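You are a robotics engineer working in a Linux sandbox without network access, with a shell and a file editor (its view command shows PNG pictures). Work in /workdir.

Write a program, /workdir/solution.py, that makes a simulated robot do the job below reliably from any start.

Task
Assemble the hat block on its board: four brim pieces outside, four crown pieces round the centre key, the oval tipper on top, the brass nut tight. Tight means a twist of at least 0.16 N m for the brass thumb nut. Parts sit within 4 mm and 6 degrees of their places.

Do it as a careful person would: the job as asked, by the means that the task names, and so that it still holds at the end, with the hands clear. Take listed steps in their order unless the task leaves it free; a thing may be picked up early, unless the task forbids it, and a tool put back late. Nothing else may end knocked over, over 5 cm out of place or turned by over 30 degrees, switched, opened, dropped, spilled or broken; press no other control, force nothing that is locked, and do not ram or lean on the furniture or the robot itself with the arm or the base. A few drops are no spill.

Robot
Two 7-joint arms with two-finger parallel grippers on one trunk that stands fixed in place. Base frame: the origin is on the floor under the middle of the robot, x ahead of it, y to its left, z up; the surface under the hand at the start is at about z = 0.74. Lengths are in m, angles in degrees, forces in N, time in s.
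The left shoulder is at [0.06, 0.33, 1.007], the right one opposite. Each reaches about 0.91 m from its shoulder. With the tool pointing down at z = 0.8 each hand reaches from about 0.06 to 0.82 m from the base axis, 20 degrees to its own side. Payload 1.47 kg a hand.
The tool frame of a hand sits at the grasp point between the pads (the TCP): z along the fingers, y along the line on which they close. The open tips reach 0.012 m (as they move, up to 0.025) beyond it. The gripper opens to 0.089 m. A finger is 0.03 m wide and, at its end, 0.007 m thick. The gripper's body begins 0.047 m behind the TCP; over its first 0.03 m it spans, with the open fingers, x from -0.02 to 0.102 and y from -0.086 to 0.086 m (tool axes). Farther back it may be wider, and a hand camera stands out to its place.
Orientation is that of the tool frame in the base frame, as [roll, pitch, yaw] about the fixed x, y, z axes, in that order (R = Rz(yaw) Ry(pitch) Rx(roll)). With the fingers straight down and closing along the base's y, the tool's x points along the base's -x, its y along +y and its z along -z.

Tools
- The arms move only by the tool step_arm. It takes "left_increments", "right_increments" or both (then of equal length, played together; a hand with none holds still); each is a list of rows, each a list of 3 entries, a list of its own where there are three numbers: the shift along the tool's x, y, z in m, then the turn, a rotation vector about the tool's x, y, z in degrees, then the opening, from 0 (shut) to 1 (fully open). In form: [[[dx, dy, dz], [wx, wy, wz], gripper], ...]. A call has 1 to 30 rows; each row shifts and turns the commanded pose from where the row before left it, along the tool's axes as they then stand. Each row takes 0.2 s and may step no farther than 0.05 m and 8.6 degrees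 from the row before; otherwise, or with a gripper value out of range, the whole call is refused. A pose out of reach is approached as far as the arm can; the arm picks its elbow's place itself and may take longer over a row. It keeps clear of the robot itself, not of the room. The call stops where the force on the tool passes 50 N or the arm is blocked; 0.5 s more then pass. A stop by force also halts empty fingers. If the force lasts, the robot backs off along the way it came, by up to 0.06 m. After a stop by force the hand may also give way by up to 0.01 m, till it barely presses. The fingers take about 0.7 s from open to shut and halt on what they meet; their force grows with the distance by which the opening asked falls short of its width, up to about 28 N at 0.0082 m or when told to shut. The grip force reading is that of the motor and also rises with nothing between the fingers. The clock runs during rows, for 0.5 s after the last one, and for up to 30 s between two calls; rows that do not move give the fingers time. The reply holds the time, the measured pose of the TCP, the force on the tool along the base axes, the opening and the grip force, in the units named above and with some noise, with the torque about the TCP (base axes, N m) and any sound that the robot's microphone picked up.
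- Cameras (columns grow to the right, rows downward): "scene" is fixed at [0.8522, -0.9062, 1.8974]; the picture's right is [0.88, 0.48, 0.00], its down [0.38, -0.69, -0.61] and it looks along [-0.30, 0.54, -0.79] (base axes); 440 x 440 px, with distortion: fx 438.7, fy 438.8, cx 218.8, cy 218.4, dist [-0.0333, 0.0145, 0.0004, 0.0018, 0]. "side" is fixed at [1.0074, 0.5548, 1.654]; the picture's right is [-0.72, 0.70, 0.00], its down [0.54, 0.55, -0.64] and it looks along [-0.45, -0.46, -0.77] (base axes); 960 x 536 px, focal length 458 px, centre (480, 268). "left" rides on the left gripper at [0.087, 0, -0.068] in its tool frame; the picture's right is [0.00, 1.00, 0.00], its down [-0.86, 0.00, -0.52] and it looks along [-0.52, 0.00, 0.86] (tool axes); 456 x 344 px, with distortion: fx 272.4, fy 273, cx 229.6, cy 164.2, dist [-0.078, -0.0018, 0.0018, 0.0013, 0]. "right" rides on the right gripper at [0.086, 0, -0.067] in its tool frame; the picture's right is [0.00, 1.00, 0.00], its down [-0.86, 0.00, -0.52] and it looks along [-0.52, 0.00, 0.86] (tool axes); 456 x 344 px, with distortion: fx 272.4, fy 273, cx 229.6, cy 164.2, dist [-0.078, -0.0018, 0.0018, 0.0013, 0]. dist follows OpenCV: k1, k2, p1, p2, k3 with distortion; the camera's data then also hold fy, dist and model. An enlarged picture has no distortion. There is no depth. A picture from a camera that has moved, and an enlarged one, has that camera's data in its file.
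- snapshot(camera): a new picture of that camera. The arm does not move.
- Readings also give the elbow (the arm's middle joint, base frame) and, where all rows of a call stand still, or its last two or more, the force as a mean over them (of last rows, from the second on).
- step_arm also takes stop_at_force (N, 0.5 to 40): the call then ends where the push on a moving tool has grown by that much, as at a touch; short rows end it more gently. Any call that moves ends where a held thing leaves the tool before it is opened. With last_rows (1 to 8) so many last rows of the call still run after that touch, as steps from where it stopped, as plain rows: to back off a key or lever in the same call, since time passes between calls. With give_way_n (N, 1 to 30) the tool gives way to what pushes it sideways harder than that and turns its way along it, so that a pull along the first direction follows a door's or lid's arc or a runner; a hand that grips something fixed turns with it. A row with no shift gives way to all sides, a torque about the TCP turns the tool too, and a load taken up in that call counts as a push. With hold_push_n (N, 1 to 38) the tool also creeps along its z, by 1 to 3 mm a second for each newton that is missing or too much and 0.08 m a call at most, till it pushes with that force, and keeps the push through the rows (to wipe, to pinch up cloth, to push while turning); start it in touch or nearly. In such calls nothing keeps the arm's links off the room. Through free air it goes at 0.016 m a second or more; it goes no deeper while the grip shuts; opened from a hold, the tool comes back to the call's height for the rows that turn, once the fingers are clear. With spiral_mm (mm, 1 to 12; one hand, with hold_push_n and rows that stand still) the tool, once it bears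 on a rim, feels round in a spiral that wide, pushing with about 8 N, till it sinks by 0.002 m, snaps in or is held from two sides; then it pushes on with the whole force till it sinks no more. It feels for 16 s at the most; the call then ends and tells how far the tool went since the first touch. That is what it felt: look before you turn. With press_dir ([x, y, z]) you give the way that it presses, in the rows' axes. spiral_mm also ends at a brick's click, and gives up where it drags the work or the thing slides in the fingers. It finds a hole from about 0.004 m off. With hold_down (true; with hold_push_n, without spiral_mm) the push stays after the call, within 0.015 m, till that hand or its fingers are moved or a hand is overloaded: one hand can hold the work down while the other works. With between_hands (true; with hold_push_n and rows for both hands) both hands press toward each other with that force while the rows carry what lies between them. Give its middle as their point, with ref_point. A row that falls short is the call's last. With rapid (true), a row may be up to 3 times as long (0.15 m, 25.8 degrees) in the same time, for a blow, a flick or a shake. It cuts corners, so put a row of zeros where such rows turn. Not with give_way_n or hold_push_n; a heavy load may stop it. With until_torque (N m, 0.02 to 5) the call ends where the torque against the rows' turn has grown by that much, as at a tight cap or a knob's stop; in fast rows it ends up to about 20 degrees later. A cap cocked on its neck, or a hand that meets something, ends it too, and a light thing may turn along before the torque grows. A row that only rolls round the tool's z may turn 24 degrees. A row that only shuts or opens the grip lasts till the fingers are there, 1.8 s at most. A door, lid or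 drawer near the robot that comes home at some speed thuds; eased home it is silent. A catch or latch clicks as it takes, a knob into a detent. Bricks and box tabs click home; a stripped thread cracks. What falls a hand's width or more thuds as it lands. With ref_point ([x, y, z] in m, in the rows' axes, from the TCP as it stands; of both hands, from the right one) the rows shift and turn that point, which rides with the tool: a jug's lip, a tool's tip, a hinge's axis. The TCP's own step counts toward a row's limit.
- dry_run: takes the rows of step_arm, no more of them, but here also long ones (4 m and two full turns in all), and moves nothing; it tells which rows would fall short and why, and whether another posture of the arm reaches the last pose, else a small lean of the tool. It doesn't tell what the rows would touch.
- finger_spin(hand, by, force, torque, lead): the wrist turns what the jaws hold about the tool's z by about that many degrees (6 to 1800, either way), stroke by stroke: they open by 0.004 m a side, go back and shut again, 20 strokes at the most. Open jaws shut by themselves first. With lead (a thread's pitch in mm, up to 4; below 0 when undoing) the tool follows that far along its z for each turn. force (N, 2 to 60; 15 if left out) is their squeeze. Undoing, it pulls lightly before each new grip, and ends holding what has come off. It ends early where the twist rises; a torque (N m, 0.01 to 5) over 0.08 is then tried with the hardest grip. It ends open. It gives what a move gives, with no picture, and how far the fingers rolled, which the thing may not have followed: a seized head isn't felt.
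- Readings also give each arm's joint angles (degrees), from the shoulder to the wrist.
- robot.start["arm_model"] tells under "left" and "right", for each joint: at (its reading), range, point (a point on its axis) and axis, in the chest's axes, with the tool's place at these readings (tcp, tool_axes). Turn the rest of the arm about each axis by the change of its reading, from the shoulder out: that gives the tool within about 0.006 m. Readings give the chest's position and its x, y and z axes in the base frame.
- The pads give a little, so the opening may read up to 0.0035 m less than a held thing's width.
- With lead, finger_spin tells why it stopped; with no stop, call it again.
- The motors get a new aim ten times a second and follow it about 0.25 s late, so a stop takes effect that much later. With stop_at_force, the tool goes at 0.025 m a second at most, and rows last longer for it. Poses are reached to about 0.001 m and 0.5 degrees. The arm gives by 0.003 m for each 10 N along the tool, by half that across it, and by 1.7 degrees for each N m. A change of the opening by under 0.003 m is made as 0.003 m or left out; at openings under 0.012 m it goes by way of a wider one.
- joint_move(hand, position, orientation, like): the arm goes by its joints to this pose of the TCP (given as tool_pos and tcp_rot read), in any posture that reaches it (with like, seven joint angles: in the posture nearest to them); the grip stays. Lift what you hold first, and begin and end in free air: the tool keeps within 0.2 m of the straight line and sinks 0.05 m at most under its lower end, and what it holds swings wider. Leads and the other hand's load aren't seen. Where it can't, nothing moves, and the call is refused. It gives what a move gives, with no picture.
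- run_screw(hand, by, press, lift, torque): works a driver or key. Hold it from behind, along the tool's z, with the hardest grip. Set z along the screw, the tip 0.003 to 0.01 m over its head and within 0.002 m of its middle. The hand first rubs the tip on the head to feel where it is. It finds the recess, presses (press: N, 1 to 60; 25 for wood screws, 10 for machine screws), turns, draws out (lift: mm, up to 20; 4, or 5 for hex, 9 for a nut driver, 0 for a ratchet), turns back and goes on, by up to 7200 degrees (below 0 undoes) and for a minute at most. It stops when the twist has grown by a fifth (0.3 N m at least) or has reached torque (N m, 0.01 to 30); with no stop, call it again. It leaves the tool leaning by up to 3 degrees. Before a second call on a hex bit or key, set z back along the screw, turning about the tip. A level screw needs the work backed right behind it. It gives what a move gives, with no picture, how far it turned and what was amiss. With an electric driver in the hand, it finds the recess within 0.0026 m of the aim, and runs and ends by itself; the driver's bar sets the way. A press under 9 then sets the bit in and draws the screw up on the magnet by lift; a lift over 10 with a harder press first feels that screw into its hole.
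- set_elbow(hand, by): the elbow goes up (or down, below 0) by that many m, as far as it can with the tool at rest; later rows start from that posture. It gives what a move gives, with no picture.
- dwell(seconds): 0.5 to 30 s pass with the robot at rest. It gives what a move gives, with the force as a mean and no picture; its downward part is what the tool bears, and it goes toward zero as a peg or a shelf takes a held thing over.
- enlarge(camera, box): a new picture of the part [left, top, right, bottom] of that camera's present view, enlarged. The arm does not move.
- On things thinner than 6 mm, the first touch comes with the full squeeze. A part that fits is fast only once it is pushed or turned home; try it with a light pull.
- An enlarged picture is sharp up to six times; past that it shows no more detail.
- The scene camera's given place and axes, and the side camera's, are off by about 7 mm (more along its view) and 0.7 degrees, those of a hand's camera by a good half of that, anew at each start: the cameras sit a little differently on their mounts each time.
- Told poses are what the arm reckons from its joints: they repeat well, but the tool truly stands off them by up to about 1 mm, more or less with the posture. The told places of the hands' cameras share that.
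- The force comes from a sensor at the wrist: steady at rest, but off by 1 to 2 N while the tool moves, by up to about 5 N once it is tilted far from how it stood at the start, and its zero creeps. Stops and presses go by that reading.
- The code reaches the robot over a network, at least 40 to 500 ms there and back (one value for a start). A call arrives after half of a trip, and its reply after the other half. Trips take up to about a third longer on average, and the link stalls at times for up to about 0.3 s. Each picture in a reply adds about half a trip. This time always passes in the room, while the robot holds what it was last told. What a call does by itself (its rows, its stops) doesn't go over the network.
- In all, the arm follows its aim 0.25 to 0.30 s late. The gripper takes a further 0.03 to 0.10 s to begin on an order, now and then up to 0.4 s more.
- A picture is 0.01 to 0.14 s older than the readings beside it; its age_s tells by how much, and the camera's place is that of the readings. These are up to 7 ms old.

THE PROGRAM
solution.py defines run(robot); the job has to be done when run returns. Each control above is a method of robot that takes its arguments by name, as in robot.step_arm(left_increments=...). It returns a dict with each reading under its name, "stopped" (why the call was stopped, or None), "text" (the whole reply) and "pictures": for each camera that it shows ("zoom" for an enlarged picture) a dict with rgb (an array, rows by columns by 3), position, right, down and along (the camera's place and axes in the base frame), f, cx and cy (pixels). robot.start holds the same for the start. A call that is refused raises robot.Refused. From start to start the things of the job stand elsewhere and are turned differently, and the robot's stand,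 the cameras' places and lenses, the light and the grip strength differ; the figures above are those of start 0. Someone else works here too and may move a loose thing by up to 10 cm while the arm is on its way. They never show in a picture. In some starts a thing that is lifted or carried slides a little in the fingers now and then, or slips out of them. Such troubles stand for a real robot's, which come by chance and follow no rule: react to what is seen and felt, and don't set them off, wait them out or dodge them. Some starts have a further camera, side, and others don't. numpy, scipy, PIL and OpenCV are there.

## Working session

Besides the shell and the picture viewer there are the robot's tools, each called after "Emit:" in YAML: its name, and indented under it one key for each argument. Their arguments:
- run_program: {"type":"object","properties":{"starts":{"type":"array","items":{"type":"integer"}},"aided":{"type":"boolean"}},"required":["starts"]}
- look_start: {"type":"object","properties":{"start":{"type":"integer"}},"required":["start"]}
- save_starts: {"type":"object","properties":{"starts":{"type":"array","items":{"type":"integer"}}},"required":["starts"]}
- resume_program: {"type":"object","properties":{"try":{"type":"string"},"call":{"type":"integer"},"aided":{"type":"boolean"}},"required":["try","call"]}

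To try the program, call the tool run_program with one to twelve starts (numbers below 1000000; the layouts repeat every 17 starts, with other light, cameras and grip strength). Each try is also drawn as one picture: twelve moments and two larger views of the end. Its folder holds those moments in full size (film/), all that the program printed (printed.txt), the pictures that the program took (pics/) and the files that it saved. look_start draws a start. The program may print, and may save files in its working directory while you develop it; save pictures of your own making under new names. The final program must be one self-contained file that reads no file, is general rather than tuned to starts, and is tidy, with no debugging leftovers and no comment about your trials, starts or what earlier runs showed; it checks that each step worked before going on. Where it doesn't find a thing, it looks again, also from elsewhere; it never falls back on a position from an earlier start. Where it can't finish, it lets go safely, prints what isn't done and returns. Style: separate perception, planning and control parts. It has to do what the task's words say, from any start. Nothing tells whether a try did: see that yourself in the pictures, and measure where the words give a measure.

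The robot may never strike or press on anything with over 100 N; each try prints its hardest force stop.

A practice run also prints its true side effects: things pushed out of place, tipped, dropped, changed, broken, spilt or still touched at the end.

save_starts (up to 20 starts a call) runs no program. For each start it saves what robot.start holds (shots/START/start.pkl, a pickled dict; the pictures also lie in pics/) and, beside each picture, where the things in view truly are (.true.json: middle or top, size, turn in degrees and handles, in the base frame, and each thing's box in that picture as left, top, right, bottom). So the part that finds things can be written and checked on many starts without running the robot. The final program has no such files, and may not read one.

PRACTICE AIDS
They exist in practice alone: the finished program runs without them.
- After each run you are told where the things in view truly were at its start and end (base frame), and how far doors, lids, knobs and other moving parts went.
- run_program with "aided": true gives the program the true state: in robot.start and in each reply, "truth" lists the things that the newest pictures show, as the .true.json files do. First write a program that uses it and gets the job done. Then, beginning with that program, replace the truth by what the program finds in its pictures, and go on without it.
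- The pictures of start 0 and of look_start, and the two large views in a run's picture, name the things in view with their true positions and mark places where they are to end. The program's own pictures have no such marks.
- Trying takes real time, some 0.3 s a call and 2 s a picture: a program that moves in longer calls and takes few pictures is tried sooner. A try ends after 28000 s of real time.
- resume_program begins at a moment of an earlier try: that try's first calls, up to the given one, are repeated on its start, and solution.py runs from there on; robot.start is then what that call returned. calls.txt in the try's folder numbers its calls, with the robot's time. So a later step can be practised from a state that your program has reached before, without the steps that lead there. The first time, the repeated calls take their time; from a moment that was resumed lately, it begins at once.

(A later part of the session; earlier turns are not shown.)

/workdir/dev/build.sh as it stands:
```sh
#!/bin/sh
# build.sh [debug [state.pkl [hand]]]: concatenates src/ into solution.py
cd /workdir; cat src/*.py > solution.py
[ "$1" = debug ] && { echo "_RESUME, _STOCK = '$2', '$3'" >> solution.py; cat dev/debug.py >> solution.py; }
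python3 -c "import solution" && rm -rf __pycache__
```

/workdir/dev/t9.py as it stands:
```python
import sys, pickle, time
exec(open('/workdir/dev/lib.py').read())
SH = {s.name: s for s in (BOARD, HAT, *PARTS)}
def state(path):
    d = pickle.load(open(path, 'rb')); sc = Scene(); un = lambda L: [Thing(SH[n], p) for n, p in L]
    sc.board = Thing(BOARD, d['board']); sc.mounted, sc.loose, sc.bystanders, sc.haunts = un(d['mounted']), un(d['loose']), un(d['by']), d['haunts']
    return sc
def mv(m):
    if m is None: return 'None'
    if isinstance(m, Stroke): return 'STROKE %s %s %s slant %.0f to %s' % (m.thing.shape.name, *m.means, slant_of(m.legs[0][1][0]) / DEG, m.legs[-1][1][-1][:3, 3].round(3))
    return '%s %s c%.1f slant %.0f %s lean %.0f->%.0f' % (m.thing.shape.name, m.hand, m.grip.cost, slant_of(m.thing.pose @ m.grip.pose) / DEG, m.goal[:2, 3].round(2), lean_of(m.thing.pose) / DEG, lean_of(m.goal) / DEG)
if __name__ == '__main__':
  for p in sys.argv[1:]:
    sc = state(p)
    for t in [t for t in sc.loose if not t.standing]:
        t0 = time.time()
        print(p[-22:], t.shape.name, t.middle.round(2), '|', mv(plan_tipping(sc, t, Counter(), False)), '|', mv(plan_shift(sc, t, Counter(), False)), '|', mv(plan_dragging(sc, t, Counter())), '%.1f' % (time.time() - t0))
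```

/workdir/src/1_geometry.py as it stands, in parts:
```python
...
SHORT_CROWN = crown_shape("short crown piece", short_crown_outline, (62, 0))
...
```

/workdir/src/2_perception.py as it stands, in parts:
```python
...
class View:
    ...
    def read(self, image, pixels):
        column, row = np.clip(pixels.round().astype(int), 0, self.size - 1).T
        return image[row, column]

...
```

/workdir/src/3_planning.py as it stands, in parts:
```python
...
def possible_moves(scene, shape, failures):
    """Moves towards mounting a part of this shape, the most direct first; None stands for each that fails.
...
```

```bash
cd /workdir && sed -n 1,420p src/2_perception.py
```

```text
# ======================================================================================
# Perception
# ======================================================================================

HELD_SURE, LOOSE_SURE, FALLEN_SURE, SEATED_SURE = 0.82, 0.45, 0.56, 0.68
GOLDEN = {"wood", "brass"}


class Camera:
    """What has been learnt about a camera: how it sits on its mount, and the table's tint in it."""

    def __init__(self):
        self.offset = np.eye(4)
        self.tint = None


class View:
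    """A picture, the place that it was taken from, and convex clouds of points that block its sight."""

    def __init__(self, camera, picture, screens=()):
        axes = np.array([picture["right"], picture["down"], picture["along"]]).T
        self.camera, self.rgb, self.screens = camera, picture["rgb"], screens
        self.told = make_pose(picture["position"], Rotation.from_matrix(axes).as_rotvec())
        self.offset = np.eye(4)
        self.focal = np.array([picture["f"], picture.get("fy", picture["f"])])
        self.centre = np.array([picture["cx"], picture["cy"]])
        self.lens = np.array(picture.get("dist", np.zeros(5)))
        self.size = np.array(self.rgb.shape[1::-1])
        self.tone = cv2.GaussianBlur(np.sqrt(self.rgb.astype(np.float32) + 12), (0, 0), 0.8)

    @property
    def pose(self):
        return self.told @ self.camera.offset @ self.offset

    def project(self, points):
        local = apply(inverse(self.pose), points)
        flat = np.clip(local[:, :2] / np.maximum(local[:, 2:], 1e-4), -1.4, 1.4)
        x, y = flat.T
        k1, k2, p1, p2 = self.lens[:4]
        square = x * x + y * y
        skew = np.c_[2 * p1 * x * y + p2 * (square + 2 * x * x), p1 * (square + 2 * y * y) + 2 * p2 * x * y]
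        return (flat * (1 + k1 * square + k2 * square ** 2)[:, None] + skew) * self.focal + self.centre

    def cover(self, clouds):
        """The mask of the pixels that convex clouds of points cover."""
        mask = np.zeros(self.rgb.shape[:2], np.uint8)
        for cloud in clouds:
            cv2.fillConvexPoly(mask, cv2.convexHull(self.project(cloud).round().astype(np.int32)), 1)
        return mask

    def boxes_round(self, points, tiles):
        """Parts of the picture, tiles by tiles, that hold the points; none if they would be hardly smaller."""
        pixels = self.project(points)
        low, high = np.maximum(pixels.min(axis=0) - 15, 0), np.minimum(pixels.max(axis=0) + 15, self.size)
        extent = (high - low) / tiles
        size = np.clip((extent / self.size).max(), 0.25, 1) * self.size
        if extent.min() < 20 or size[0] > 0.75 * self.size[0]:
            return []
        middles = low + (np.array(list(np.ndindex(tiles, tiles))) + 0.5) * extent
        corners = np.clip(middles - size / 2, 0, self.size - size)
        return np.c_[corners, corners + size].astype(int).tolist()

    def read(self, image, pixels):
        column, row = np.clip(pixels.round().astype(int), 0, self.size - 1).T
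        return image[row, column]

    @cached_property
    def clear(self):
        """The mask of the pixels away from the picture's border and from what blocks its sight."""
        margin = cv2.getStructuringElement(cv2.MORPH_ELLIPSE, (2 * int(self.focal[0] * 0.025) + 1,) * 2)
        mask = 1 - cv2.dilate(self.cover(self.screens), margin)
        mask[:4], mask[-4:], mask[:, :4], mask[:, -4:] = 0, 0, 0, 0
        return mask > 0

    @cached_property
    def tints(self):
        """Redness, yellowness and brightness of each pixel, on logarithmic scales."""
        red, green, blue = np.log(cv2.GaussianBlur(self.rgb.astype(np.float32), (0, 0), 1.1) + 4).transpose(2, 0, 1)
        return np.dstack([red - green, green - blue, green])

    @cached_property
    def colours(self):
        """A mask for each kind of surface, judged against the table's own tint."""
        red, yellow, light = (self.tints - self.camera.tint).transpose(2, 0, 1)
        lit = light > -2.0
        golden = lit & (yellow > 0.11) & (yellow > 0.85 * red)
        masks = {"red": lit & (red > 0.17) & (yellow > -0.1) & (yellow <= 0.85 * red),
                 "wood": golden & (red > 0.05), "brass": golden,
                 "purple": (red > 0.2) & (yellow < -0.22)}
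        plain = ~np.any(list(masks.values()), axis=0)
        masks["dark"] = plain & (cv2.GaussianBlur(red + yellow + 0.15 * light, (0, 0), 2) < -0.095)
        masks["table"] = plain & ~masks["dark"]
        masks["glare"] = plain & (light > 0.1)
        return masks

    @cached_property
    def fringes(self):
        """For each colour of the parts, the mask of the pixels on or next to it."""
        return {colour: cv2.dilate(np.uint8(self.colours[colour] | self.colours["glare"]), np.ones((5, 5)))
                for colour in ("red", "wood", "brass")}


def table_tint(views):
    """The usual tint of the bright, nearly grey pixels where these views show the table."""
    spots = np.mgrid[0.25:0.85:0.005, -0.55:0.55:0.005, TABLE_Z:TABLE_Z + 1].reshape(3, -1).T
    tints = []
    for view in views:
        pixels = view.project(spots)
        tints.append(view.read(view.tints, pixels[view.read(view.clear, pixels)]))
    tints = np.concatenate(tints)
    grey = tints[np.linalg.norm(tints[:, :2] - np.median(tints[:, :2], axis=0), axis=1) < 0.12]
    return np.median(grey[grey[:, 2] >= np.percentile(grey[:, 2], 35)], axis=0)


class Contour:
    """Points on the edges that a thing should show in a view, and the picture's edges near them."""

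    STEP = 0.5

    def __init__(self, view, thing, others, reach, spacing=5):
        self.view, self.thing = view, thing
        points, tangents = self._sample(spacing)
        pixels = view.project(points)
        shown = np.flatnonzero(view.read(view.clear, pixels))
        shown = shown[~self._hidden(points[shown], others)]
        self.points, self.pixels = points[shown], pixels[shown]
        slopes = np.stack([view.project(self.points + 1e-5 * axis) - self.pixels for axis in np.eye(3)], 2) / 1e-5
        self.along = unit(np.einsum("nij,nj->ni", slopes, tangents[shown]))
        self.across = self.along[:, ::-1] * (1, -1)
        self.gradient = np.einsum("ni,nij->nj", self.across, slopes)
        self.scale = np.linalg.norm(self.gradient, axis=1)
        self.reach = np.maximum(2.0, reach * self.scale)
        span = int(min(self.reach.max(initial=2), 90)) + 1
        self.offsets = np.arange(-span, span + self.STEP, self.STEP)
        self.strength = self._profiles() if len(shown) else np.zeros((0, len(self.offsets)))

    def _sample(self, spacing):
        shape, pose = self.thing.shape, self.thing.pose
        start, end, first, second = shape.edges.transpose(1, 0, 2)
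        sight = unit(apply(inverse(pose), self.view.pose[:3, 3]) - start)
        facing = np.c_[(first * sight).sum(axis=1), (second * sight).sum(axis=1)]
        front = facing > 0
        outline = shape.convex & (front[:, 0] != front[:, 1])
        chosen = outline | (shape.creased & (facing > 0.08).all(axis=1))
        start, end = apply(pose, start[chosen]), apply(pose, end[chosen])
        lengths = np.minimum(np.linalg.norm(self.view.project(end) - self.view.project(start), axis=1), 100)
        run = np.r_[0, np.cumsum(lengths)]
        marks = np.arange(spacing / 2, run[-1], spacing)
        index = np.searchsorted(run, marks) - 1
        tangents = (end - start)[index]
        return start[index] + tangents * ((marks - run[index]) / lengths[index])[:, None], tangents

    def _hidden(self, points, others):
        eye = self.view.pose[:3, 3]
        hidden = np.zeros(len(points), bool) if self.thing.shape is BOARD else self.thing.hides(points, eye, -MM)
        for other in others:
            if other is not self.thing:
                hidden |= other.hides(points, eye, 0.2 * MM)
        return hidden

    def _profiles(self):
        """The contrast across the edge at each offset from where the model has it, next to the part's colour."""
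        steps = np.r_[self.offsets[0] - self.STEP, self.offsets, self.offsets[-1] + self.STEP]
        lines = self.pixels[:, None] + steps[:, None] * self.across[:, None]
        tones = sum(cv2.remap(self.view.tone, (lines + side * self.along[:, None]).astype(np.float32), None,
                              cv2.INTER_LINEAR, borderMode=cv2.BORDER_REPLICATE) for side in (-2, 0, 2)) / 3
        contrast = np.linalg.norm(tones[:, 2:] - tones[:, :-2], axis=2)
        fringe = self.view.fringes.get(self.thing.shape.colour)
        if fringe is None:
            return contrast
        return contrast * self.view.read(fringe, lines[:, 1:-1].reshape(-1, 2)).reshape(contrast.shape)

    def matches(self):
        """For each point the offset of the likeliest edge in pixels, and how clear that edge is."""
        before, here, after = self.strength[:, :-2], self.strength[:, 1:-1], self.strength[:, 2:]
        nearness = np.exp(-2 * (self.offsets[1:-1] / self.reach[:, None]) ** 2)
        peaks = (here >= before) & (here > after) & (here > 0.12) & (nearness > 0.1)
        best = (peaks * np.minimum(here, 1) ** 0.7 * nearness).argmax(axis=1)
        pick = np.arange(len(best)), best
        bend = np.minimum(before[pick] - 2 * here[pick] + after[pick], -1e-9)
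        offsets = self.offsets[1:-1][best] + peaks[pick] * self.STEP * (before[pick] - after[pick]) / (2 * bend)
        return offsets, peaks[pick] * np.minimum(here[pick] / 0.4, 1)

    def support(self):
        """For each point, how well a clear edge lies right on it."""
        offsets, clarity = self.matches()
        return clarity * np.exp(-0.5 * (offsets / np.maximum(0.7, 0.5 * MM * self.scale)) ** 2)

    def rates(self, frame):
        """How fast the points cross their edges as the thing shifts and turns in a frame's axes."""
        moments = np.cross(self.points - frame[:3, 3], self.gradient)
        return np.c_[self.gradient @ frame[:3, :3], moments @ frame[:3, :3]]


class Freedom:
    """Lets a fit move things together; spread is what is expected of each shift (mm) and turn (degrees)."""

    def __init__(self, members, frame, spread):
        self.members, self.frame = members, frame
        self.spread = np.maximum(spread, 1e-4) * np.repeat([MM, DEG], 3)
        self.moved = np.zeros(6)

    def rates(self, contour):
        return contour.rates(self.frame) if contour.thing in self.members else None

    def move(self, step):
        change = self.frame @ make_pose(step[:3], step[3:]) @ inverse(self.frame)
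        for thing in self.members:
            thing.pose = trued(change @ thing.pose)
        self.frame = shifted(self.frame, self.frame[:3, :3] @ step[:3])


class CameraFreedom(Freedom):
    """Lets a fit move a camera on its mount, or the camera of a single view."""

    def __init__(self, owner, spread):
        super().__init__([owner], None, spread)

    def rates(self, contour):
        view = contour.view
        return -contour.rates(view.pose) if self.members[0] in (view, view.camera) else None

    def move(self, step):
        self.members[0].offset = self.members[0].offset @ make_pose(step[:3], step[3:])


def sliding(things, shift=20, turn=15):
    """The freedom of things that stand on a level surface and move as one."""
    return Freedom(things, make_pose(things[0].middle), (shift, shift, 0, 0, 0, turn))


def contours_of(views, things, others, reach, spacing=5):
    contours = [Contour(view, thing, others, reach, spacing) for view in views for thing in things
                if in_sight(view, thing)]
    return [contour for contour in contours if len(contour.points)]


def in_sight(view, thing):
    pixels = view.project(thing.corners)
    return (pixels.max(axis=0) > 0).all() and (pixels.min(axis=0) < view.size).all()


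def sweep(views, things, others, freedom, axes, spans, counts):
    """Tries a grid of moves along some of a freedom's axes and makes the one that meets most edges."""
    ticks = [np.linspace(-span, span, count) for span, count in zip(spans, counts)]
    moves = np.stack(np.meshgrid(*ticks), -1).reshape(-1, len(axes))
    levers = np.where(np.array(axes) < 3, 1, max(thing.shape.radius for thing in things))
    reach = np.linalg.norm(spans * levers)
    blur = (np.array(spans) * levers / (np.array(counts) - 1)).max()
    scores = np.zeros(len(moves))
    for contour in contours_of(views, things, others, reach, spacing=9):
        width = max(blur * np.median(contour.scale) / contour.STEP, 0.5)
        strength = gaussian_filter1d(np.tanh(contour.strength / 0.7), width, axis=1)
        shifts = freedom.rates(contour)[:, axes] @ moves.T
        index = np.clip((shifts - contour.offsets[0]) / contour.STEP + 0.5, 0, len(contour.offsets) - 1)
        scores += np.take_along_axis(strength, index.astype(int), axis=1).sum(axis=0)
    step = np.zeros(6)
    step[list(axes)] = moves[np.argmax((scores + 1) * (1 - 0.02 * ((moves / spans) ** 2).sum(axis=1)))]
    freedom.move(step)
    freedom.moved += step


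def fit(views, things, others, freedoms, reaches):
    """Moves things and cameras until the things' edges lie on those in the pictures.

    Edges are looked for within each of the reaches (mm) in turn. Returns the covariance of the moves.
    """
    stiffness = np.concatenate([freedom.spread for freedom in freedoms]) ** -2.0
    system = np.diag(stiffness)
    for reach in reaches:
        contours = contours_of(views, things, others, reach * MM)
        if not contours:
            break
        rates = np.concatenate([
            np.hstack([np.zeros((len(contour.points), 6)) if block is None else block
                       for block in (freedom.rates(contour) for freedom in freedoms)])
            for contour in contours])
        offsets, clarity = np.hstack([contour.matches() for contour in contours])
        width = np.concatenate([contour.reach for contour in contours])
        moved = np.concatenate([freedom.moved for freedom in freedoms])
        step = np.zeros(len(moved))
        for tolerance in (0.6, 0.5, 0.4, 0.35, 0.3, 0.3):
            misses = (offsets - rates @ step) / (tolerance * width)
            weights = clarity / (1 + misses ** 2) ** 2 / (0.5 * width) ** 2
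            system = rates.T @ (rates * weights[:, None]) + np.diag(stiffness)
            step = np.linalg.solve(system, rates.T @ (weights * offsets) - stiffness * moved)
        for freedom, part in zip(freedoms, step.reshape(-1, 6)):
            freedom.move(part)
            freedom.moved += part
    return np.linalg.inv(system)


def agreement(views, thing, others):
    """The share of a thing's edges that the views confirm, and how many points that rests on."""
    supports = [contour.support() for contour in contours_of(views, [thing], others, 1 * MM)]
    supports = np.concatenate(supports + [[]])
    return supports.sum() / max(len(supports), 1), len(supports)


def colour_share(views, thing, others):
    """The share of the thing's place in the views that has its colour; glare counts half."""
    hits = total = 0
    for view in views:
        points = thing.skin[::len(thing.shape.skin) // 300 + 1]
        points += 2 * MM * unit(thing.middle - points)
        shown = view.read(view.clear, view.project(points))
        for other in others:
            if other is not thing and other.shape is not BOARD and shown.any():
                shown &= ~other.hides(points, view.pose[:3, 3], 0)
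        pixels = view.project(points[shown])
        hits += view.read(view.colours[thing.shape.colour], pixels).sum() + view.read(view.colours["glare"], pixels).sum() / 2
        total += shown.sum()
    return hits / max(total, 1)


class TableMap:
    """The table as seen from above, put together from several views."""

    CELL = 3 * MM
    WORK_AREA = 0.67

    def __init__(self, views, low=(0.08, -0.8), high=(1.1, 0.8)):
        self.views = views
        self.cells = np.mgrid[low[0]:high[0]:self.CELL, low[1]:high[1]:self.CELL].transpose(1, 2, 0)
        self.pixels = {}

    def _seen_at(self, height):
        if height not in self.pixels:
            spots = np.c_[self.cells.reshape(-1, 2), np.full(self.cells.size // 2, TABLE_Z + height)]
            self.pixels[height] = [view.project(spots).astype(np.float32) for view in self.views]
        return self.pixels[height]

    def layer(self, colours, heights, known=()):
        """The share of views that show these colours at all the heights over each cell, and where any looks."""
        hits = looks = np.zeros(self.cells.size // 2)
        for number, view in enumerate(self.views):
            mask = np.any([view.colours[colour] for colour in colours], axis=0)
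            taken = view.cover(apply(thing.pose, cloud) for thing in known for cloud in thing.shape.corners)
            clear = view.clear & (cv2.dilate(taken, np.ones((5, 5), np.uint8)) == 0)
            pixels = [self._seen_at(height)[number] for height in heights]
            seen = np.all([view.read(clear, at) for at in pixels], axis=0)
            hits = hits + (seen & np.all([view.read(mask, at) for at in pixels], axis=0))
            looks = looks + seen
        size = self.cells.shape[:2]
        return (hits / np.maximum(looks, 1)).reshape(size).astype(np.float32), (looks > 0).reshape(size)

    def candidates(self, shape, known=(), most=8):
        """Likely poses, best first, of a shape that stands upright on the table."""
        top, period = shape.high[2], shape.period
        heights = {BOARD: (0.018,), HAT: (0.012,)}.get(shape, (0.003, round(0.45 * top, 2), round(0.8 * top, 2)))
        colours = ("dark", "red", "wood") if shape is BOARD else (shape.colour,)
        layer, seen = self.layer(colours, heights, known)
        around = 1 - self.layer(("table",), heights, known)[0] * seen if shape is BOARD else layer
        half = int(np.linalg.norm(shape.vertices[:, :2], axis=1).max() / self.CELL) + 6
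        spots = np.mgrid[-half:half + 1, -half:half + 1].reshape(2, -1).T * self.CELL
        inside = np.all([shape.distance(np.c_[spots, np.full(len(spots), height)]) < 0
                         for height in heights], axis=0).reshape(2 * half + 1, -1).astype(np.float32)
        rim = cv2.dilate(inside, cv2.getStructuringElement(cv2.MORPH_ELLIPSE, (9, 9))) - inside
        found = []
        for yaw in np.arange(0, period - 0.01, 10 * DEG):
            spin = cv2.getRotationMatrix2D((half, half), yaw / DEG, 1)
            body, border = (cv2.warpAffine(mask / mask.sum(), spin, mask.shape) for mask in (inside, rim))
            score = cv2.filter2D(layer, -1, body) - 0.7 * cv2.filter2D(around, -1, border)
            peaks = np.argwhere((score > 0.25) & (score >= cv2.dilate(score, np.ones((15, 15), np.uint8))))
            found += [(score[i, j], *self.cells[i, j], yaw) for i, j in peaks if abs(self.cells[i, j, 1]) < self.WORK_AREA]
        kept = []
        for score, x, y, yaw in sorted(found, reverse=True):
            alike = (np.hypot(x - a, y - b) < 0.035 and abs(wrap((yaw - c) * 2 * np.pi / period)) * period
                     < 2 * np.pi * 50 * DEG for _, a, b, c in kept)
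            if len(kept) < most and not any(alike):
                kept.append((score, x, y, yaw))
        return [(score, flat_pose(x, y, TABLE_Z, yaw)) for score, x, y, yaw in kept]


class Traces:
    """What the views show of things of one colour that are not among the known ones.

    A patch that runs out of its picture may just as well be furniture, and counts for less than a whole one.
    """

    WHOLE, CUT, AGAINST = 1.0, 0.875, -1.5
    CELL, HALF = 4 * MM, 45

    def __init__(self, views, colour, known):
        self.views, self.known, self.witnesses = views, known, []
        alike = [thing for thing in known if thing.shape.colour == colour or {thing.shape.colour, colour} == GOLDEN]
        for view in views:
            explained = view.cover(apply(thing.pose, cloud) for thing in alike for cloud in thing.shape.corners)
            patches = view.colours[colour] & (cv2.dilate(explained, np.ones((3, 3))) == 0)
            labels = cv2.connectedComponents(cv2.erode(np.uint8(patches), np.ones((3, 3))))[1]
            cut = np.isin(labels, np.r_[0, labels[0], labels[-1], labels[:, 0], labels[:, -1]])
            marks = np.where(view.colours[colour], patches * np.where(cut, self.CUT, self.WHOLE),
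                             self.AGAINST * ~view.colours["glare"]) * view.clear
            depth = np.full(marks.shape, 9, np.float32)
            for thing in known:
                column, row = np.clip(view.project(thing.skin).round().astype(int), 0, view.size - 1).T
                np.minimum.at(depth, (row, column), np.linalg.norm(thing.skin - view.pose[:3, 3], axis=1))
            self.witnesses.append((view, marks.astype(np.float32), cv2.erode(depth, np.ones((5, 5)))))

    def votes(self, points):
        """For each point and view, whether the view speaks for or against a thing there, or cannot tell."""
        votes = np.zeros((len(points), len(self.witnesses)), np.float32)
        for column, (view, marks, depth) in zip(votes.T, self.witnesses):
            pixels = view.project(points)
            in_front = np.linalg.norm(points - view.pose[:3, 3], axis=1) < view.read(depth, pixels) + 0.01
            column[:] = view.read(marks, pixels) * in_front
        return votes

    def may_be_furniture(self, thing):
        votes = self.votes(thing.skin)
        return (votes == self.WHOLE).mean(axis=0).max() < 0.15 and (votes == self.CUT).mean(axis=0).max() > 0.35

    @cached_property
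    def spots(self):
        """The middles of the most promising patches on which the views agree."""
        grid = np.mgrid[0.15:0.95:0.008, -0.7:0.7:0.008, TABLE_Z + 0.008:TABLE_Z + 0.13:0.012]
        points = grid.reshape(3, -1).T
        votes = self.votes(points)
```

```bash
cd /workdir && sed -n 420,840p src/2_perception.py
```

```text
        votes = self.votes(points)
        likely = votes.sum(axis=1) / ((votes != 0).sum(axis=1) + 1) > 0.55
        density = uniform_filter(likely.reshape(grid.shape[1:]).astype(float), (7, 7, 3)).ravel()
        promise, spots = likely * (density > 0.1) * (density + (votes == self.WHOLE).sum(axis=1)), []
        while len(spots) < 3 and promise.any():
            near = np.linalg.norm((points - points[np.argmax(promise)])[:, :2], axis=1) < 0.13
            spots.append(points[near & likely].mean(axis=0))
            likely, promise = likely & ~near, promise * ~near
        return spots

    def _taken(self, points):
        """Which points lie within the table or a known thing."""
        taken = points[:, 2] < TABLE_Z - 2 * MM
        for thing in self.known:
            local = apply(inverse(thing.pose), points)
            near = np.flatnonzero(((local > thing.shape.low) & (local < thing.shape.high)).all(axis=1))
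            taken[near] |= thing.shape.distance(local[near]) < -(9 if thing.shape in (BOARD, HAT) else 2) * MM
        return taken

    def candidates(self, shape, spot, climbers=400, most=10):
        """Things of a shape that best fill the traces round a spot, found by climbing from many random poses."""
        size, random = (2 * self.HALF, 2 * self.HALF, 60), np.random.default_rng(0)
        low = np.r_[spot[:2] - self.HALF * self.CELL, TABLE_Z - 0.03]
        cells = low + np.indices(size).reshape(3, -1).T * self.CELL
        votes, taken = self.votes(cells), self._taken(cells)
        seeds = cells[(votes.sum(axis=1) / ((votes != 0).sum(axis=1) + 1) > 0.55) & ~taken]
        if not len(seeds):
            return []
        best = np.argsort(-(votes > 0).sum(axis=0))[:7]
        eyes = np.array([self.witnesses[index][0].pose[:3, 3] for index in best])
        votes = np.where(taken[:, None], 3 * self.AGAINST, votes[:, best]) / ((cells[:, None] - eyes) ** 2).sum(axis=2)
        points, normals = shape.facets(200)

        def rate(middles, turns):
            axes = turns.as_matrix()
            index = np.round(((points - shape.middle) @ axes.transpose(0, 2, 1) + middles[:, None] - low) / self.CELL)
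            index = np.ravel_multi_index(index.astype(int).transpose(2, 0, 1), size, mode="clip")
            facing = abs(normals @ (unit(eyes - middles[:, None]) @ axes).transpose(0, 2, 1))
            return (votes[index] * facing).mean(axis=(1, 2))

        middles, turns = random.choice(seeds, climbers), random.normal(size=(climbers, 4))
        scores = rate(middles, Rotation.from_quat(turns))
        for stride in np.geomspace(0.02, 0.001, 200):
            shifts, spins = random.normal(size=(2, climbers, 3)) * stride * random.random((2, climbers, 1))
            trial = middles + shifts, Rotation.from_rotvec(spins * 2 / shape.radius) * Rotation.from_quat(turns)
            marks = rate(*trial)
            better = marks > scores
            middles[better], turns[better], scores[better] = trial[0][better], trial[1].as_quat()[better], marks[better]
        kept = []
        for index in np.argsort(-scores)[:climbers // 2]:
            pose = make_pose(middles[index], Rotation.from_quat(turns[index]).as_rotvec()) @ make_pose(-shape.middle)
            distinct = all((np.array(thing.offset_from(pose)) > (0.015, 25 * DEG)).any() for thing in kept)
            if scores[index] > 0 and len(kept) < most and distinct:
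                kept.append(Thing(shape, pose))
        return kept


def wobbles(views, shift=0.2, turn=0.03):
    """Each view's own small error of place, which comes from the arm's posture."""
    return [CameraFreedom(view, (shift,) * 3 + (turn,) * 3) for view in views]


def overlaps(thing, others):
    cores = apply(thing.pose, [corners.mean(axis=0) for corners in thing.shape.corners])
    points = np.r_[thing.skin[::5], cores]
    return any(other is not thing and other.distance(points) < -6 * MM for other in others)


def guess_things(views, shapes):
    """Rough poses of upright things from their colours alone."""
    table, found = TableMap(views), []
    for shape in dict.fromkeys(shapes):
        wanted = shapes.count(shape)
        for score, pose in table.candidates(shape):
            thing = Thing(shape, pose)
            if wanted and score > 0.5 and not overlaps(thing, found):
                found.append(thing)
                wanted -= 1
    return found


def sureness(views, thing, others):
    """How well the views bear out a thing's pose, 0 to 1; None where they hardly show its place."""
    share, points = agreement(views, thing, others)
    if points < 12:
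        return None
    usual_edges, usual_colour = {BOARD: (0.65, 0.5), NUT: (0.75, 0.75)}.get(thing.shape, (1, 0.75))
    return min(1, share / usual_edges) * min(1, colour_share(views, thing, others) / usual_colour)


def settle(views, group, others, span=8 * MM, turn=10 * DEG):
    """Fits things that stand on a level surface, as one body, to the views from a pose nearby."""
    freedom = sliding(group)
    count = 2 * int(span / (1.6 * MM)) + 1
    sweep(views, group, others, freedom, (0, 1, 5), (span, span, turn), (count, count, 11))
    fit(views, group, others, [freedom], (2.5, 1.5, 1))


def home_in(views, thing, others):
    """Fits a thing from a rough pose, casting wider while the fit is only middling. Returns its sureness."""
    settle(views, [thing], others)
    best, pose = sureness(views, thing, others) or 0, thing.pose
    for _ in range(2 if 0.2 < best < 0.8 else 0):
        settle(views, [thing], others, 22 * MM, 12 * DEG)
        settle(views, [thing], others, 5 * MM, 5 * DEG)
        sure = sureness(views, thing, others) or 0
        if sure < best + 0.03:
            break
        best, pose = sure, thing.pose
    thing.pose = pose
    return best


SEARCH_ORDER = ((BOARD, HAT, LONG_BRIM, LONG_CROWN), (SHORT_BRIM, SHORT_CROWN, KEY), (TIPPER, NUT))


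def find_standing(views, shapes, known):
    """Looks for upright things of these shapes on the table, large ones first, other than the known ones."""
    table, wanted, found = TableMap(views), list(shapes), []
    for group in SEARCH_ORDER:
        others, trials = [*known, *found], []
        for shape in (shape for shape in group if shape in wanted):
            for score, pose in table.candidates(shape, others, most=14 if shape is SHORT_CROWN else 7):
                thing = Thing(shape, pose)
                if score > 0.4 and not overlaps(thing, others):
                    sure = 1 if shape is HAT else home_in(views, thing, others)
                    if sure > 0.5:
                        trials.append((score * sure, thing))
        for _, thing in sorted(trials, key=lambda trial: -trial[0]):
            if thing.shape in wanted and not overlaps(thing, found):
                found.append(thing)
                wanted.remove(thing.shape)
    return found


def fit_freely(traces, thing):
    """Fits a thing that may lie any way up. Returns its sureness, less what makes that pose unlikely."""
    views, others = traces.views, traces.known
    fit(views, [thing], others, [Freedom([thing], make_pose(thing.middle), (8,) * 6)], (6, 4, 3, 2, 1.5, 1))
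    if traces.may_be_furniture(thing):
        return 0
    sunk = max(0, -2 * MM - thing.raised)
    afloat = max(0, min([thing.raised] + [other.distance(thing.skin) for other in others]) - 5 * MM)
    inverted = lean_of(thing.pose) > 125 * DEG and thing.shape not in TURNABLE
    return (sureness(views, thing, others) or 0) - (sunk + afloat) / 0.03 - 0.2 * inverted


def find_anyhow(traces, shape, guesses):
    """The likeliest thing of this shape in the traces, however it lies, and its sureness."""
    def fitted(things):
        return [(fit_freely(traces, thing), thing) for thing in things]

    random = np.random.default_rng(0)
    trials = fitted(Thing(shape, pose) for pose in guesses)
    for spot in traces.spots:
        if not any(sure > 0.8 for sure, _ in trials):
            trials += fitted(traces.candidates(shape, spot))
    for _ in range(3):
        trials = sorted(trials, key=lambda trial: -trial[0])[:4]
        hopeful = [thing for sure, thing in trials if sure > 0.3]
        trials += fitted(thing.inverted() for thing in hopeful if shape in TURNABLE)
        for thing in hopeful * 3:
            shift, turn = random.normal(size=(2, 3)) * [[4 * MM], [7 * DEG]]
            trials += fitted([Thing(shape, shifted(turned(thing.pose, turn, thing.middle), shift))])
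    return max(trials, key=lambda trial: trial[0], default=(0, None))


def calibrate(views, things, reaches):
    """Finds how the cameras sit on their mounts from several views of the same things."""
    sharp = [thing for thing in things if thing.shape is not HAT]
    mounts = [CameraFreedom(camera, (5, 5, 6, 0.5, 0.5, 0.5)) for camera in {view.camera for view in views}]
    fit(views, sharp, things, mounts + [sliding([thing]) for thing in sharp] + wobbles(views), reaches)


def support(views, things, others):
    """The share of the things' edges that the views confirm, or None where they show too few."""
    marks = [agreement(views, thing, others) for thing in things]
    points = sum(count for _, count in marks)
    return sum(share * count for share, count in marks) / points if points > 25 else None


def best_fit(views, things, others, trials, enough):
    """Runs fits from the things' present poses, the likeliest first; a later one must be clearly better."""
    starts = [thing.pose for thing in things]
    best, poses = 0.0, starts
    for trial in trials:
        for thing, pose in zip(things, starts):
            thing.pose = pose
        trial()
        share = support(views, things, others) or 0
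        if share > best + 0.04:
            best, poses = share, [thing.pose for thing in things]
        if best > enough:
            break
    for thing, pose in zip(things, poses):
        thing.pose = pose


REACHES = (3, 2, 1.2, 0.8)


def measure_held(views, held, tool, others):
    """Fits a thing between the pads, where it may have slid or swung. Returns how sure that is."""
    play = 3
    if held.shape in FLAT_SIDED:
        normals = np.r_[held.pose[:3, :3].T, -held.pose[:3, :3].T]
        held.pose = turned(held.pose, np.cross(normals[np.argmax(normals @ tool[:3, 1])], tool[:3, 1]), tool[:3, 3])
        play = 0.05

    def unmoved():
        fit(views, [held], others, [Freedom([held], tool, (0.5, 1, 2, play, 2, play))], REACHES)

    def slid(slide, swing):
        held.pose = shifted(turned(held.pose, tool[:3, 1] * swing * DEG, tool[:3, 3]), tool[:3, 2] * slide * MM)
        freedom = Freedom([held], tool, (6, 1.5, 6, play, 8, play))
        sweep(views, [held], others, freedom, (0, 2, 4, 5), (6 * MM, 4 * MM, 4 * DEG, 1.5 * play * DEG), (9, 7, 7, 5))
        fit(views, [held], others, [freedom], (4, *REACHES))

    near = itertools.product((0, 6, 12), (0, 6, -6))
    best_fit(views, [held], others, [unmoved, *(partial(slid, *start) for start in near)], enough=0.88)
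    if (sureness(views, held, others) or 0) < HELD_SURE:
        far = itertools.product((0, 7, -7, 14, 21), (0, 7, -7, 14, -14, 22, -22, 32, -32, 42, -42))
        best_fit(views, [held], others, [unmoved, *(partial(slid, *start) for start in far)], enough=0.88)
    return sureness(views, held, others) or 0


class Scene:
    """What is known of the things: the board with the parts on it, the loose parts and the hat."""

    def __init__(self):
        self.board, self.mounted, self.loose, self.bystanders = None, [], [], []
        self.haunts, self.hints = [], []

    @property
    def assembly(self):
        return [self.board, *self.mounted] if self.board else []

    @property
    def things(self):
        return self.assembly + self.loose + self.bystanders

    def missing(self, held=()):
        shapes = [BOARD, HAT, *PARTS]
        for thing in (*self.things, *held):
            shapes.remove(thing.shape)
        return shapes

    def on_board(self, shape):
        return next((thing for thing in self.mounted if thing.shape is shape), None)

    def forget(self, thing):
        self.loose, self.mounted = ([other for other in group if other is not thing] for group in (self.loose, self.mounted))

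    def without(self, *things):
        rest = copy.copy(self)
        for thing in things:
            rest.forget(thing)
        return rest

    def supposing(self, thing):
        more = copy.copy(self)
        more.loose = [*self.loose, thing]
        return more

    def add(self, things):
        for thing in things:
            if thing.shape is BOARD:
                self.board = thing
            else:
                (self.bystanders if thing.shape is HAT else self.loose).append(thing)
            if thing.standing:
                self.haunts.append(thing.corners[:, :2])

    def seats(self, shape):
        """The poses at which a part of this shape belongs on the board."""
        turns = np.arange(0, 2 * np.pi, np.pi / 4 if shape is NUT else np.pi)
        return [self.board.pose @ flat_pose(0, 0, 0, turn) @ make_pose(shape.seat) for turn in turns]

    def free_seats(self, shape):
        taken = [thing for thing in self.mounted if thing.shape is shape]
        return [seat for seat in self.seats(shape) if all(thing.offset_from(seat)[0] > 0.03 for thing in taken)]

    def sits_well(self, thing, shift=3 * MM, turn=4 * DEG):
        """Whether a part is at a seat for its shape. The nut may be anywhere on its thread."""
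        seats = self.seats(thing.shape)
        if thing.shape is NUT:
            height = np.clip(thing.pose[2, 3] - seats[0][2, 3], 0, THREAD_START * MM)
            seats, turn = [shifted(seats[0], height * UP)], 3 * turn
        return any((np.array(thing.offset_from(seat)) < (shift, turn)).all() for seat in seats)

    def move_assembly(self, pose):
        change = pose @ inverse(self.board.pose)
        for thing in self.assembly:
            thing.pose = trued(change @ thing.pose)

    def assembly_sureness(self, views, held=()):
        return support(views, self.assembly, [*self.things, *held])

    def measure_assembly(self, views, held=(), span=5 * MM, turn=0, shaken=()):
        """Fits the board and the parts on it, of which some may have been shaken, to the views.

        Only views of the whole board can tell its turn. Returns whether it is where it was expected.
        """
        others, before = [*self.things, *held], [thing.pose for thing in self.assembly]
        self.move_assembly(flat_pose(*self.board.pose[:2, 3], TABLE_Z, yaw_of(self.board.pose)))

        def play(thing):
            return (0.2, 0.1) if thing not in shaken else (0.5, 2) if thing.shape in ON_SPINDLE else (3, 2)

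        def refine(turn):
            together = Freedom(self.assembly, self.board.pose, (3, 3, 0.5, 0.05, 0.05, turn))
            singly = [sliding([thing], *play(thing)) for thing in self.mounted]
            fit(views, self.assembly, others, [together, *singly], REACHES if shaken else REACHES[1:])

        def unturned():
            sweep(views, self.assembly, others, sliding(self.assembly), (0, 1), (span, span), (13, 13))
            refine(turn)

        def moved():
            settle(views, self.assembly, others, span, turn=span / 0.1)
            refine(3)

        best_fit(views, self.assembly, others, [unturned, moved] if turn else [unturned], enough=0.7)
        if (self.assembly_sureness(views, held) or 0) > 0.38:
            return True
        for thing, pose in zip(self.assembly, before):
            thing.pose = pose
        return False

    def align_board(self, views, held=()):
        """Measures the board's turn by its lips alone, while no crown piece hides them."""
        if any(thing.shape in CROWNS for thing in self.mounted):
            return
        others, place, trials = [*self.things[1:], *held], self.board.pose[:3, 3], []
        for rise, turn in itertools.product((-1 * MM, 0.5 * MM, 2 * MM), (0, -2 * DEG, 2 * DEG)):
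            board = Thing(BOARD, flat_pose(*place[:2], TABLE_Z + rise, yaw_of(self.board.pose) + turn))
            fit(views, [board], others, [Freedom([board], board.pose, (3, 3, 1, 0.05, 0.05, 3))], (2, 1.2, 0.8, 0.8))
            trials.append((support(views, [board], others) or 0, yaw_of(board.pose)))
        share, yaw = max(trials)
        if share > 0.5:
            self.board.pose = flat_pose(*place, yaw)

    def measure_part(self, views, thing, spread=2.0):
        """Fits a part that may have slid a little. Returns how sure its pose is, or None if the views don't tell."""
        before, others = thing.pose, self.things
        unmoved = partial(fit, views, [thing], others, [sliding([thing], spread, spread)], REACHES)
        best_fit(views, [thing], others, [unmoved, partial(settle, views, [thing], others)], enough=0.92)
        sure = sureness(views, thing, others)
        if sure is None or sure < LOOSE_SURE:
            thing.pose = before
        return sure

    def lies_inverted(self, views, thing):
        """Whether the views show a part the other way up than it was thought to be."""
        rival, others = thing.inverted(), self.without(thing).things
        settle(views, [rival], others, 4 * MM, 4 * DEG)
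        return agreement(views, rival, others)[0] > agreement(views, thing, others)[0] + 0.02

    def measure_nut(self, views):
        """How far the nut on the spindle is above its seat, or None if it is not seen there."""
        nut = self.on_board(NUT)
        freedom = Freedom([nut], nut.pose, (0.5, 0.5, 8, 0, 0, 0))
        sweep(views, [nut], self.things, freedom, (2,), (9 * MM,), (19,))
        together = Freedom(self.assembly, self.board.pose, (1, 1, 1, 0, 0, 0))
        fit(views, self.assembly, self.things, [together, freedom], REACHES[1:])
        if (sureness(views, nut, self.things) or 0) < LOOSE_SURE:
            return None
        return nut.pose[2, 3] - self.seats(NUT)[0][2, 3]

    def refind_assembly(self, views):
        """Looks for the board, with what is on it, anywhere in the views."""
        before = self.board.pose
        for _, pose in TableMap(views).candidates(BOARD, most=4):
            turn = wrap(2 * (yaw_of(pose) - yaw_of(before))) / 2
            for yaw in (0, turn, turn - 10 * DEG, turn + 10 * DEG):
                self.move_assembly(flat_pose(*pose[:3, 3], yaw_of(before) + yaw))
                if self.measure_assembly(views, span=12 * MM, turn=3):
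                    return True
        self.move_assembly(before)
        return False

    def find_fallen(self, views, shape, guesses):
        """Looks for a part that may lie in any way and anywhere, also in its seat."""
        traces = Traces(views, shape.colour, self.things)
        next_due = self.board and len(self.mounted) >= PARTS.index(shape)
        sure, thing = find_anyhow(traces, shape, guesses + (self.free_seats(shape)[:2] if next_due else []))
        seated = thing and self.board and self.sits_well(thing)
        if sure < (SEATED_SURE if seated else FALLEN_SURE):
            self.hints += traces.spots
            return
        if shape is NUT:
            thing.pose = thing.pose @ flat_pose(0, 0, 0, np.arctan2(thing.pose[2, 1], thing.pose[2, 0]))
        upright = flat_pose(*thing.pose[:3, 3], yaw_of(thing.pose))
        if seated:
            thing.pose = upright if shape is NUT else shifted(upright, (self.seats(shape)[0] - upright)[2, 3] * UP)
            self.mounted.append(thing)
            return
        if thing.standing:
            thing.pose = shifted(upright, (TABLE_Z - upright[2, 3]) * UP)
            settle(views, [thing], self.things, 3 * MM, 3 * DEG)
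        self.add([thing])

    def update(self, views, held=()):
        """Brings all that the views show up to date. Returns whether the board's place is known."""
        board_known = self.board is None or self.assembly_sureness(views) is None
        board_known = board_known or self.measure_assembly(views, turn=1) or self.refind_assembly(views)
        for thing in self.loose:
            sure = self.measure_part(views, thing)
            if sure is not None and sure < (0.35 if thing.standing else FALLEN_SURE):
                self.forget(thing)
        found = find_standing(views, self.missing(held), self.things)
        doubtful = [thing for thing in found
                    if thing.shape in PARTS and (sureness(views, thing, self.things + found) or 0) < 0.72]
        self.add(thing for thing in found if thing not in doubtful)
        self.hints = []
        for shape in (shape for group in SEARCH_ORDER for shape in group if shape in PARTS):
            for _ in range(self.missing(held).count(shape)):
                self.find_fallen(views, shape, [thing.pose for thing in doubtful if thing.shape is shape
                                                and not overlaps(thing, self.loose)])
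        return board_known and self.board is not None
```

```bash
cd /workdir && export OMP_NUM_THREADS=1 OPENBLAS_NUM_THREADS=1; cat > /tmp/r1.py <<'E'
import sys
sys.argv=['x']
exec(open('/workdir/dev/t9.py').read().split("if __name__")[0])
for p in ('runs/049_start124/state0371.pkl','runs/049_start124/state0405.pkl'):
    sc=state(p)
    print([t.shape.name for t in sc.mounted], [(t.shape.name,t.standing, round(t.raised*1e3)) for t in sc.loose])
    t0=time.time()
    for k,m in enumerate(possible_moves(sc,SHORT_CROWN,Counter())):
        if m:
            print(k,mv(m),'%.1f'%(time.time()-t0), 'o',getattr(m,'opening',None)); break
    else: print('none', time.time()-t0)
E
timeout 550 python3 /tmp/r1.py
```

```text
['long brim piece', 'long brim piece', 'short brim piece', 'short brim piece', 'long crown piece'] [('long crown piece', np.True_, 0), ('centre key', np.True_, 0), ('tipper', np.True_, 0), ('thumb nut', np.True_, 0), ('short crown piece', np.False_, 21), ('short crown piece', np.False_, 21)]
14 long crown piece left c3.0 slant 11 [0.37 0.39] lean 0->0 87.8 o 0.0578
['long brim piece', 'long brim piece', 'short brim piece', 'short brim piece', 'long crown piece'] [('long crown piece', np.True_, 0), ('centre key', np.True_, 0), ('tipper', np.True_, 0), ('thumb nut', np.True_, 0), ('short crown piece', np.False_, 21), ('short crown piece', np.False_, 21)]
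14 long crown piece left c5.0 slant 15 [0.37 0.39] lean 0->0 84.0 o 0.0578
```

```bash
cd /workdir && dev/build.sh debug /workdir/runs/049_start124/state0371.pkl && tail -3 solution.py
```

```text
    finally: pickle.dump(_S['views'], open('views.pkl', 'wb'))
    log('END', _true_rel())
    _print(' ' * 2600)
```

Emit:
resume_program:
  try: "049_start124"
  call: 371
  aided: true

```text
start 124: the program ran to its end; ended at 1824 s after 461 calls; force stops 0; side effects: none; picture: runs/053_start124/film.png
truly, at the start (base frame, m): block board middle [0.476, 0.145, 0.817], turned -3.0 degrees; long brim piece middle [0.358, 0.454, 0.751], turned -88.0 degrees; long brim piece middle [0.492, 0.469, 0.751], turned -102.0 degrees; short brim piece middle [0.695, 0.345, 0.751], turned 90.0 degrees; short brim piece middle [0.804, 0.545, 0.751], turned 5.0 degrees; short crown piece middle [0.44, -0.073, 0.79], turned -109.0 degrees; short crown piece middle [0.466, -0.169, 0.79], turned -29.0 degrees; long crown piece middle [0.619, -0.177, 0.79], turned -28.0 degrees; long crown piece middle [0.614, -0.333, 0.79], turned 151.0 degrees; centre key block middle [0.388, -0.342, 0.798], turned 158.0 degrees; oval tipper middle [0.316, -0.101, 0.75], turned -95.0 degrees; brass thumb nut middle [0.403, -0.263, 0.75], turned -170.0 degrees; blocked hat middle [0.81, 0.15, 0.792], turned -90.0 degrees
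truly, at the end (base frame, m): block board middle [0.476, 0.145, 0.817], turned -3.0 degrees; long brim piece middle [0.481, 0.238, 0.771], turned -3.0 degrees; long brim piece middle [0.472, 0.052, 0.771], turned 178.0 degrees; short brim piece middle [0.595, 0.139, 0.771], turned -3.0 degrees; short brim piece middle [0.356, 0.151, 0.771], turned 177.0 degrees; short crown piece middle [0.412, 0.149, 0.81], turned 177.0 degrees; short crown piece middle [0.54, 0.142, 0.81], turned -3.0 degrees; long crown piece middle [0.479, 0.2, 0.81], turned -4.0 degrees; long crown piece middle [0.473, 0.091, 0.81], turned 177.0 degrees; centre key block middle [0.476, 0.146, 0.818], turned 176.0 degrees; oval tipper middle [0.476, 0.146, 0.87], turned 176.0 degrees; brass thumb nut middle [0.476, 0.145, 0.891], turned 158.0 degrees
```

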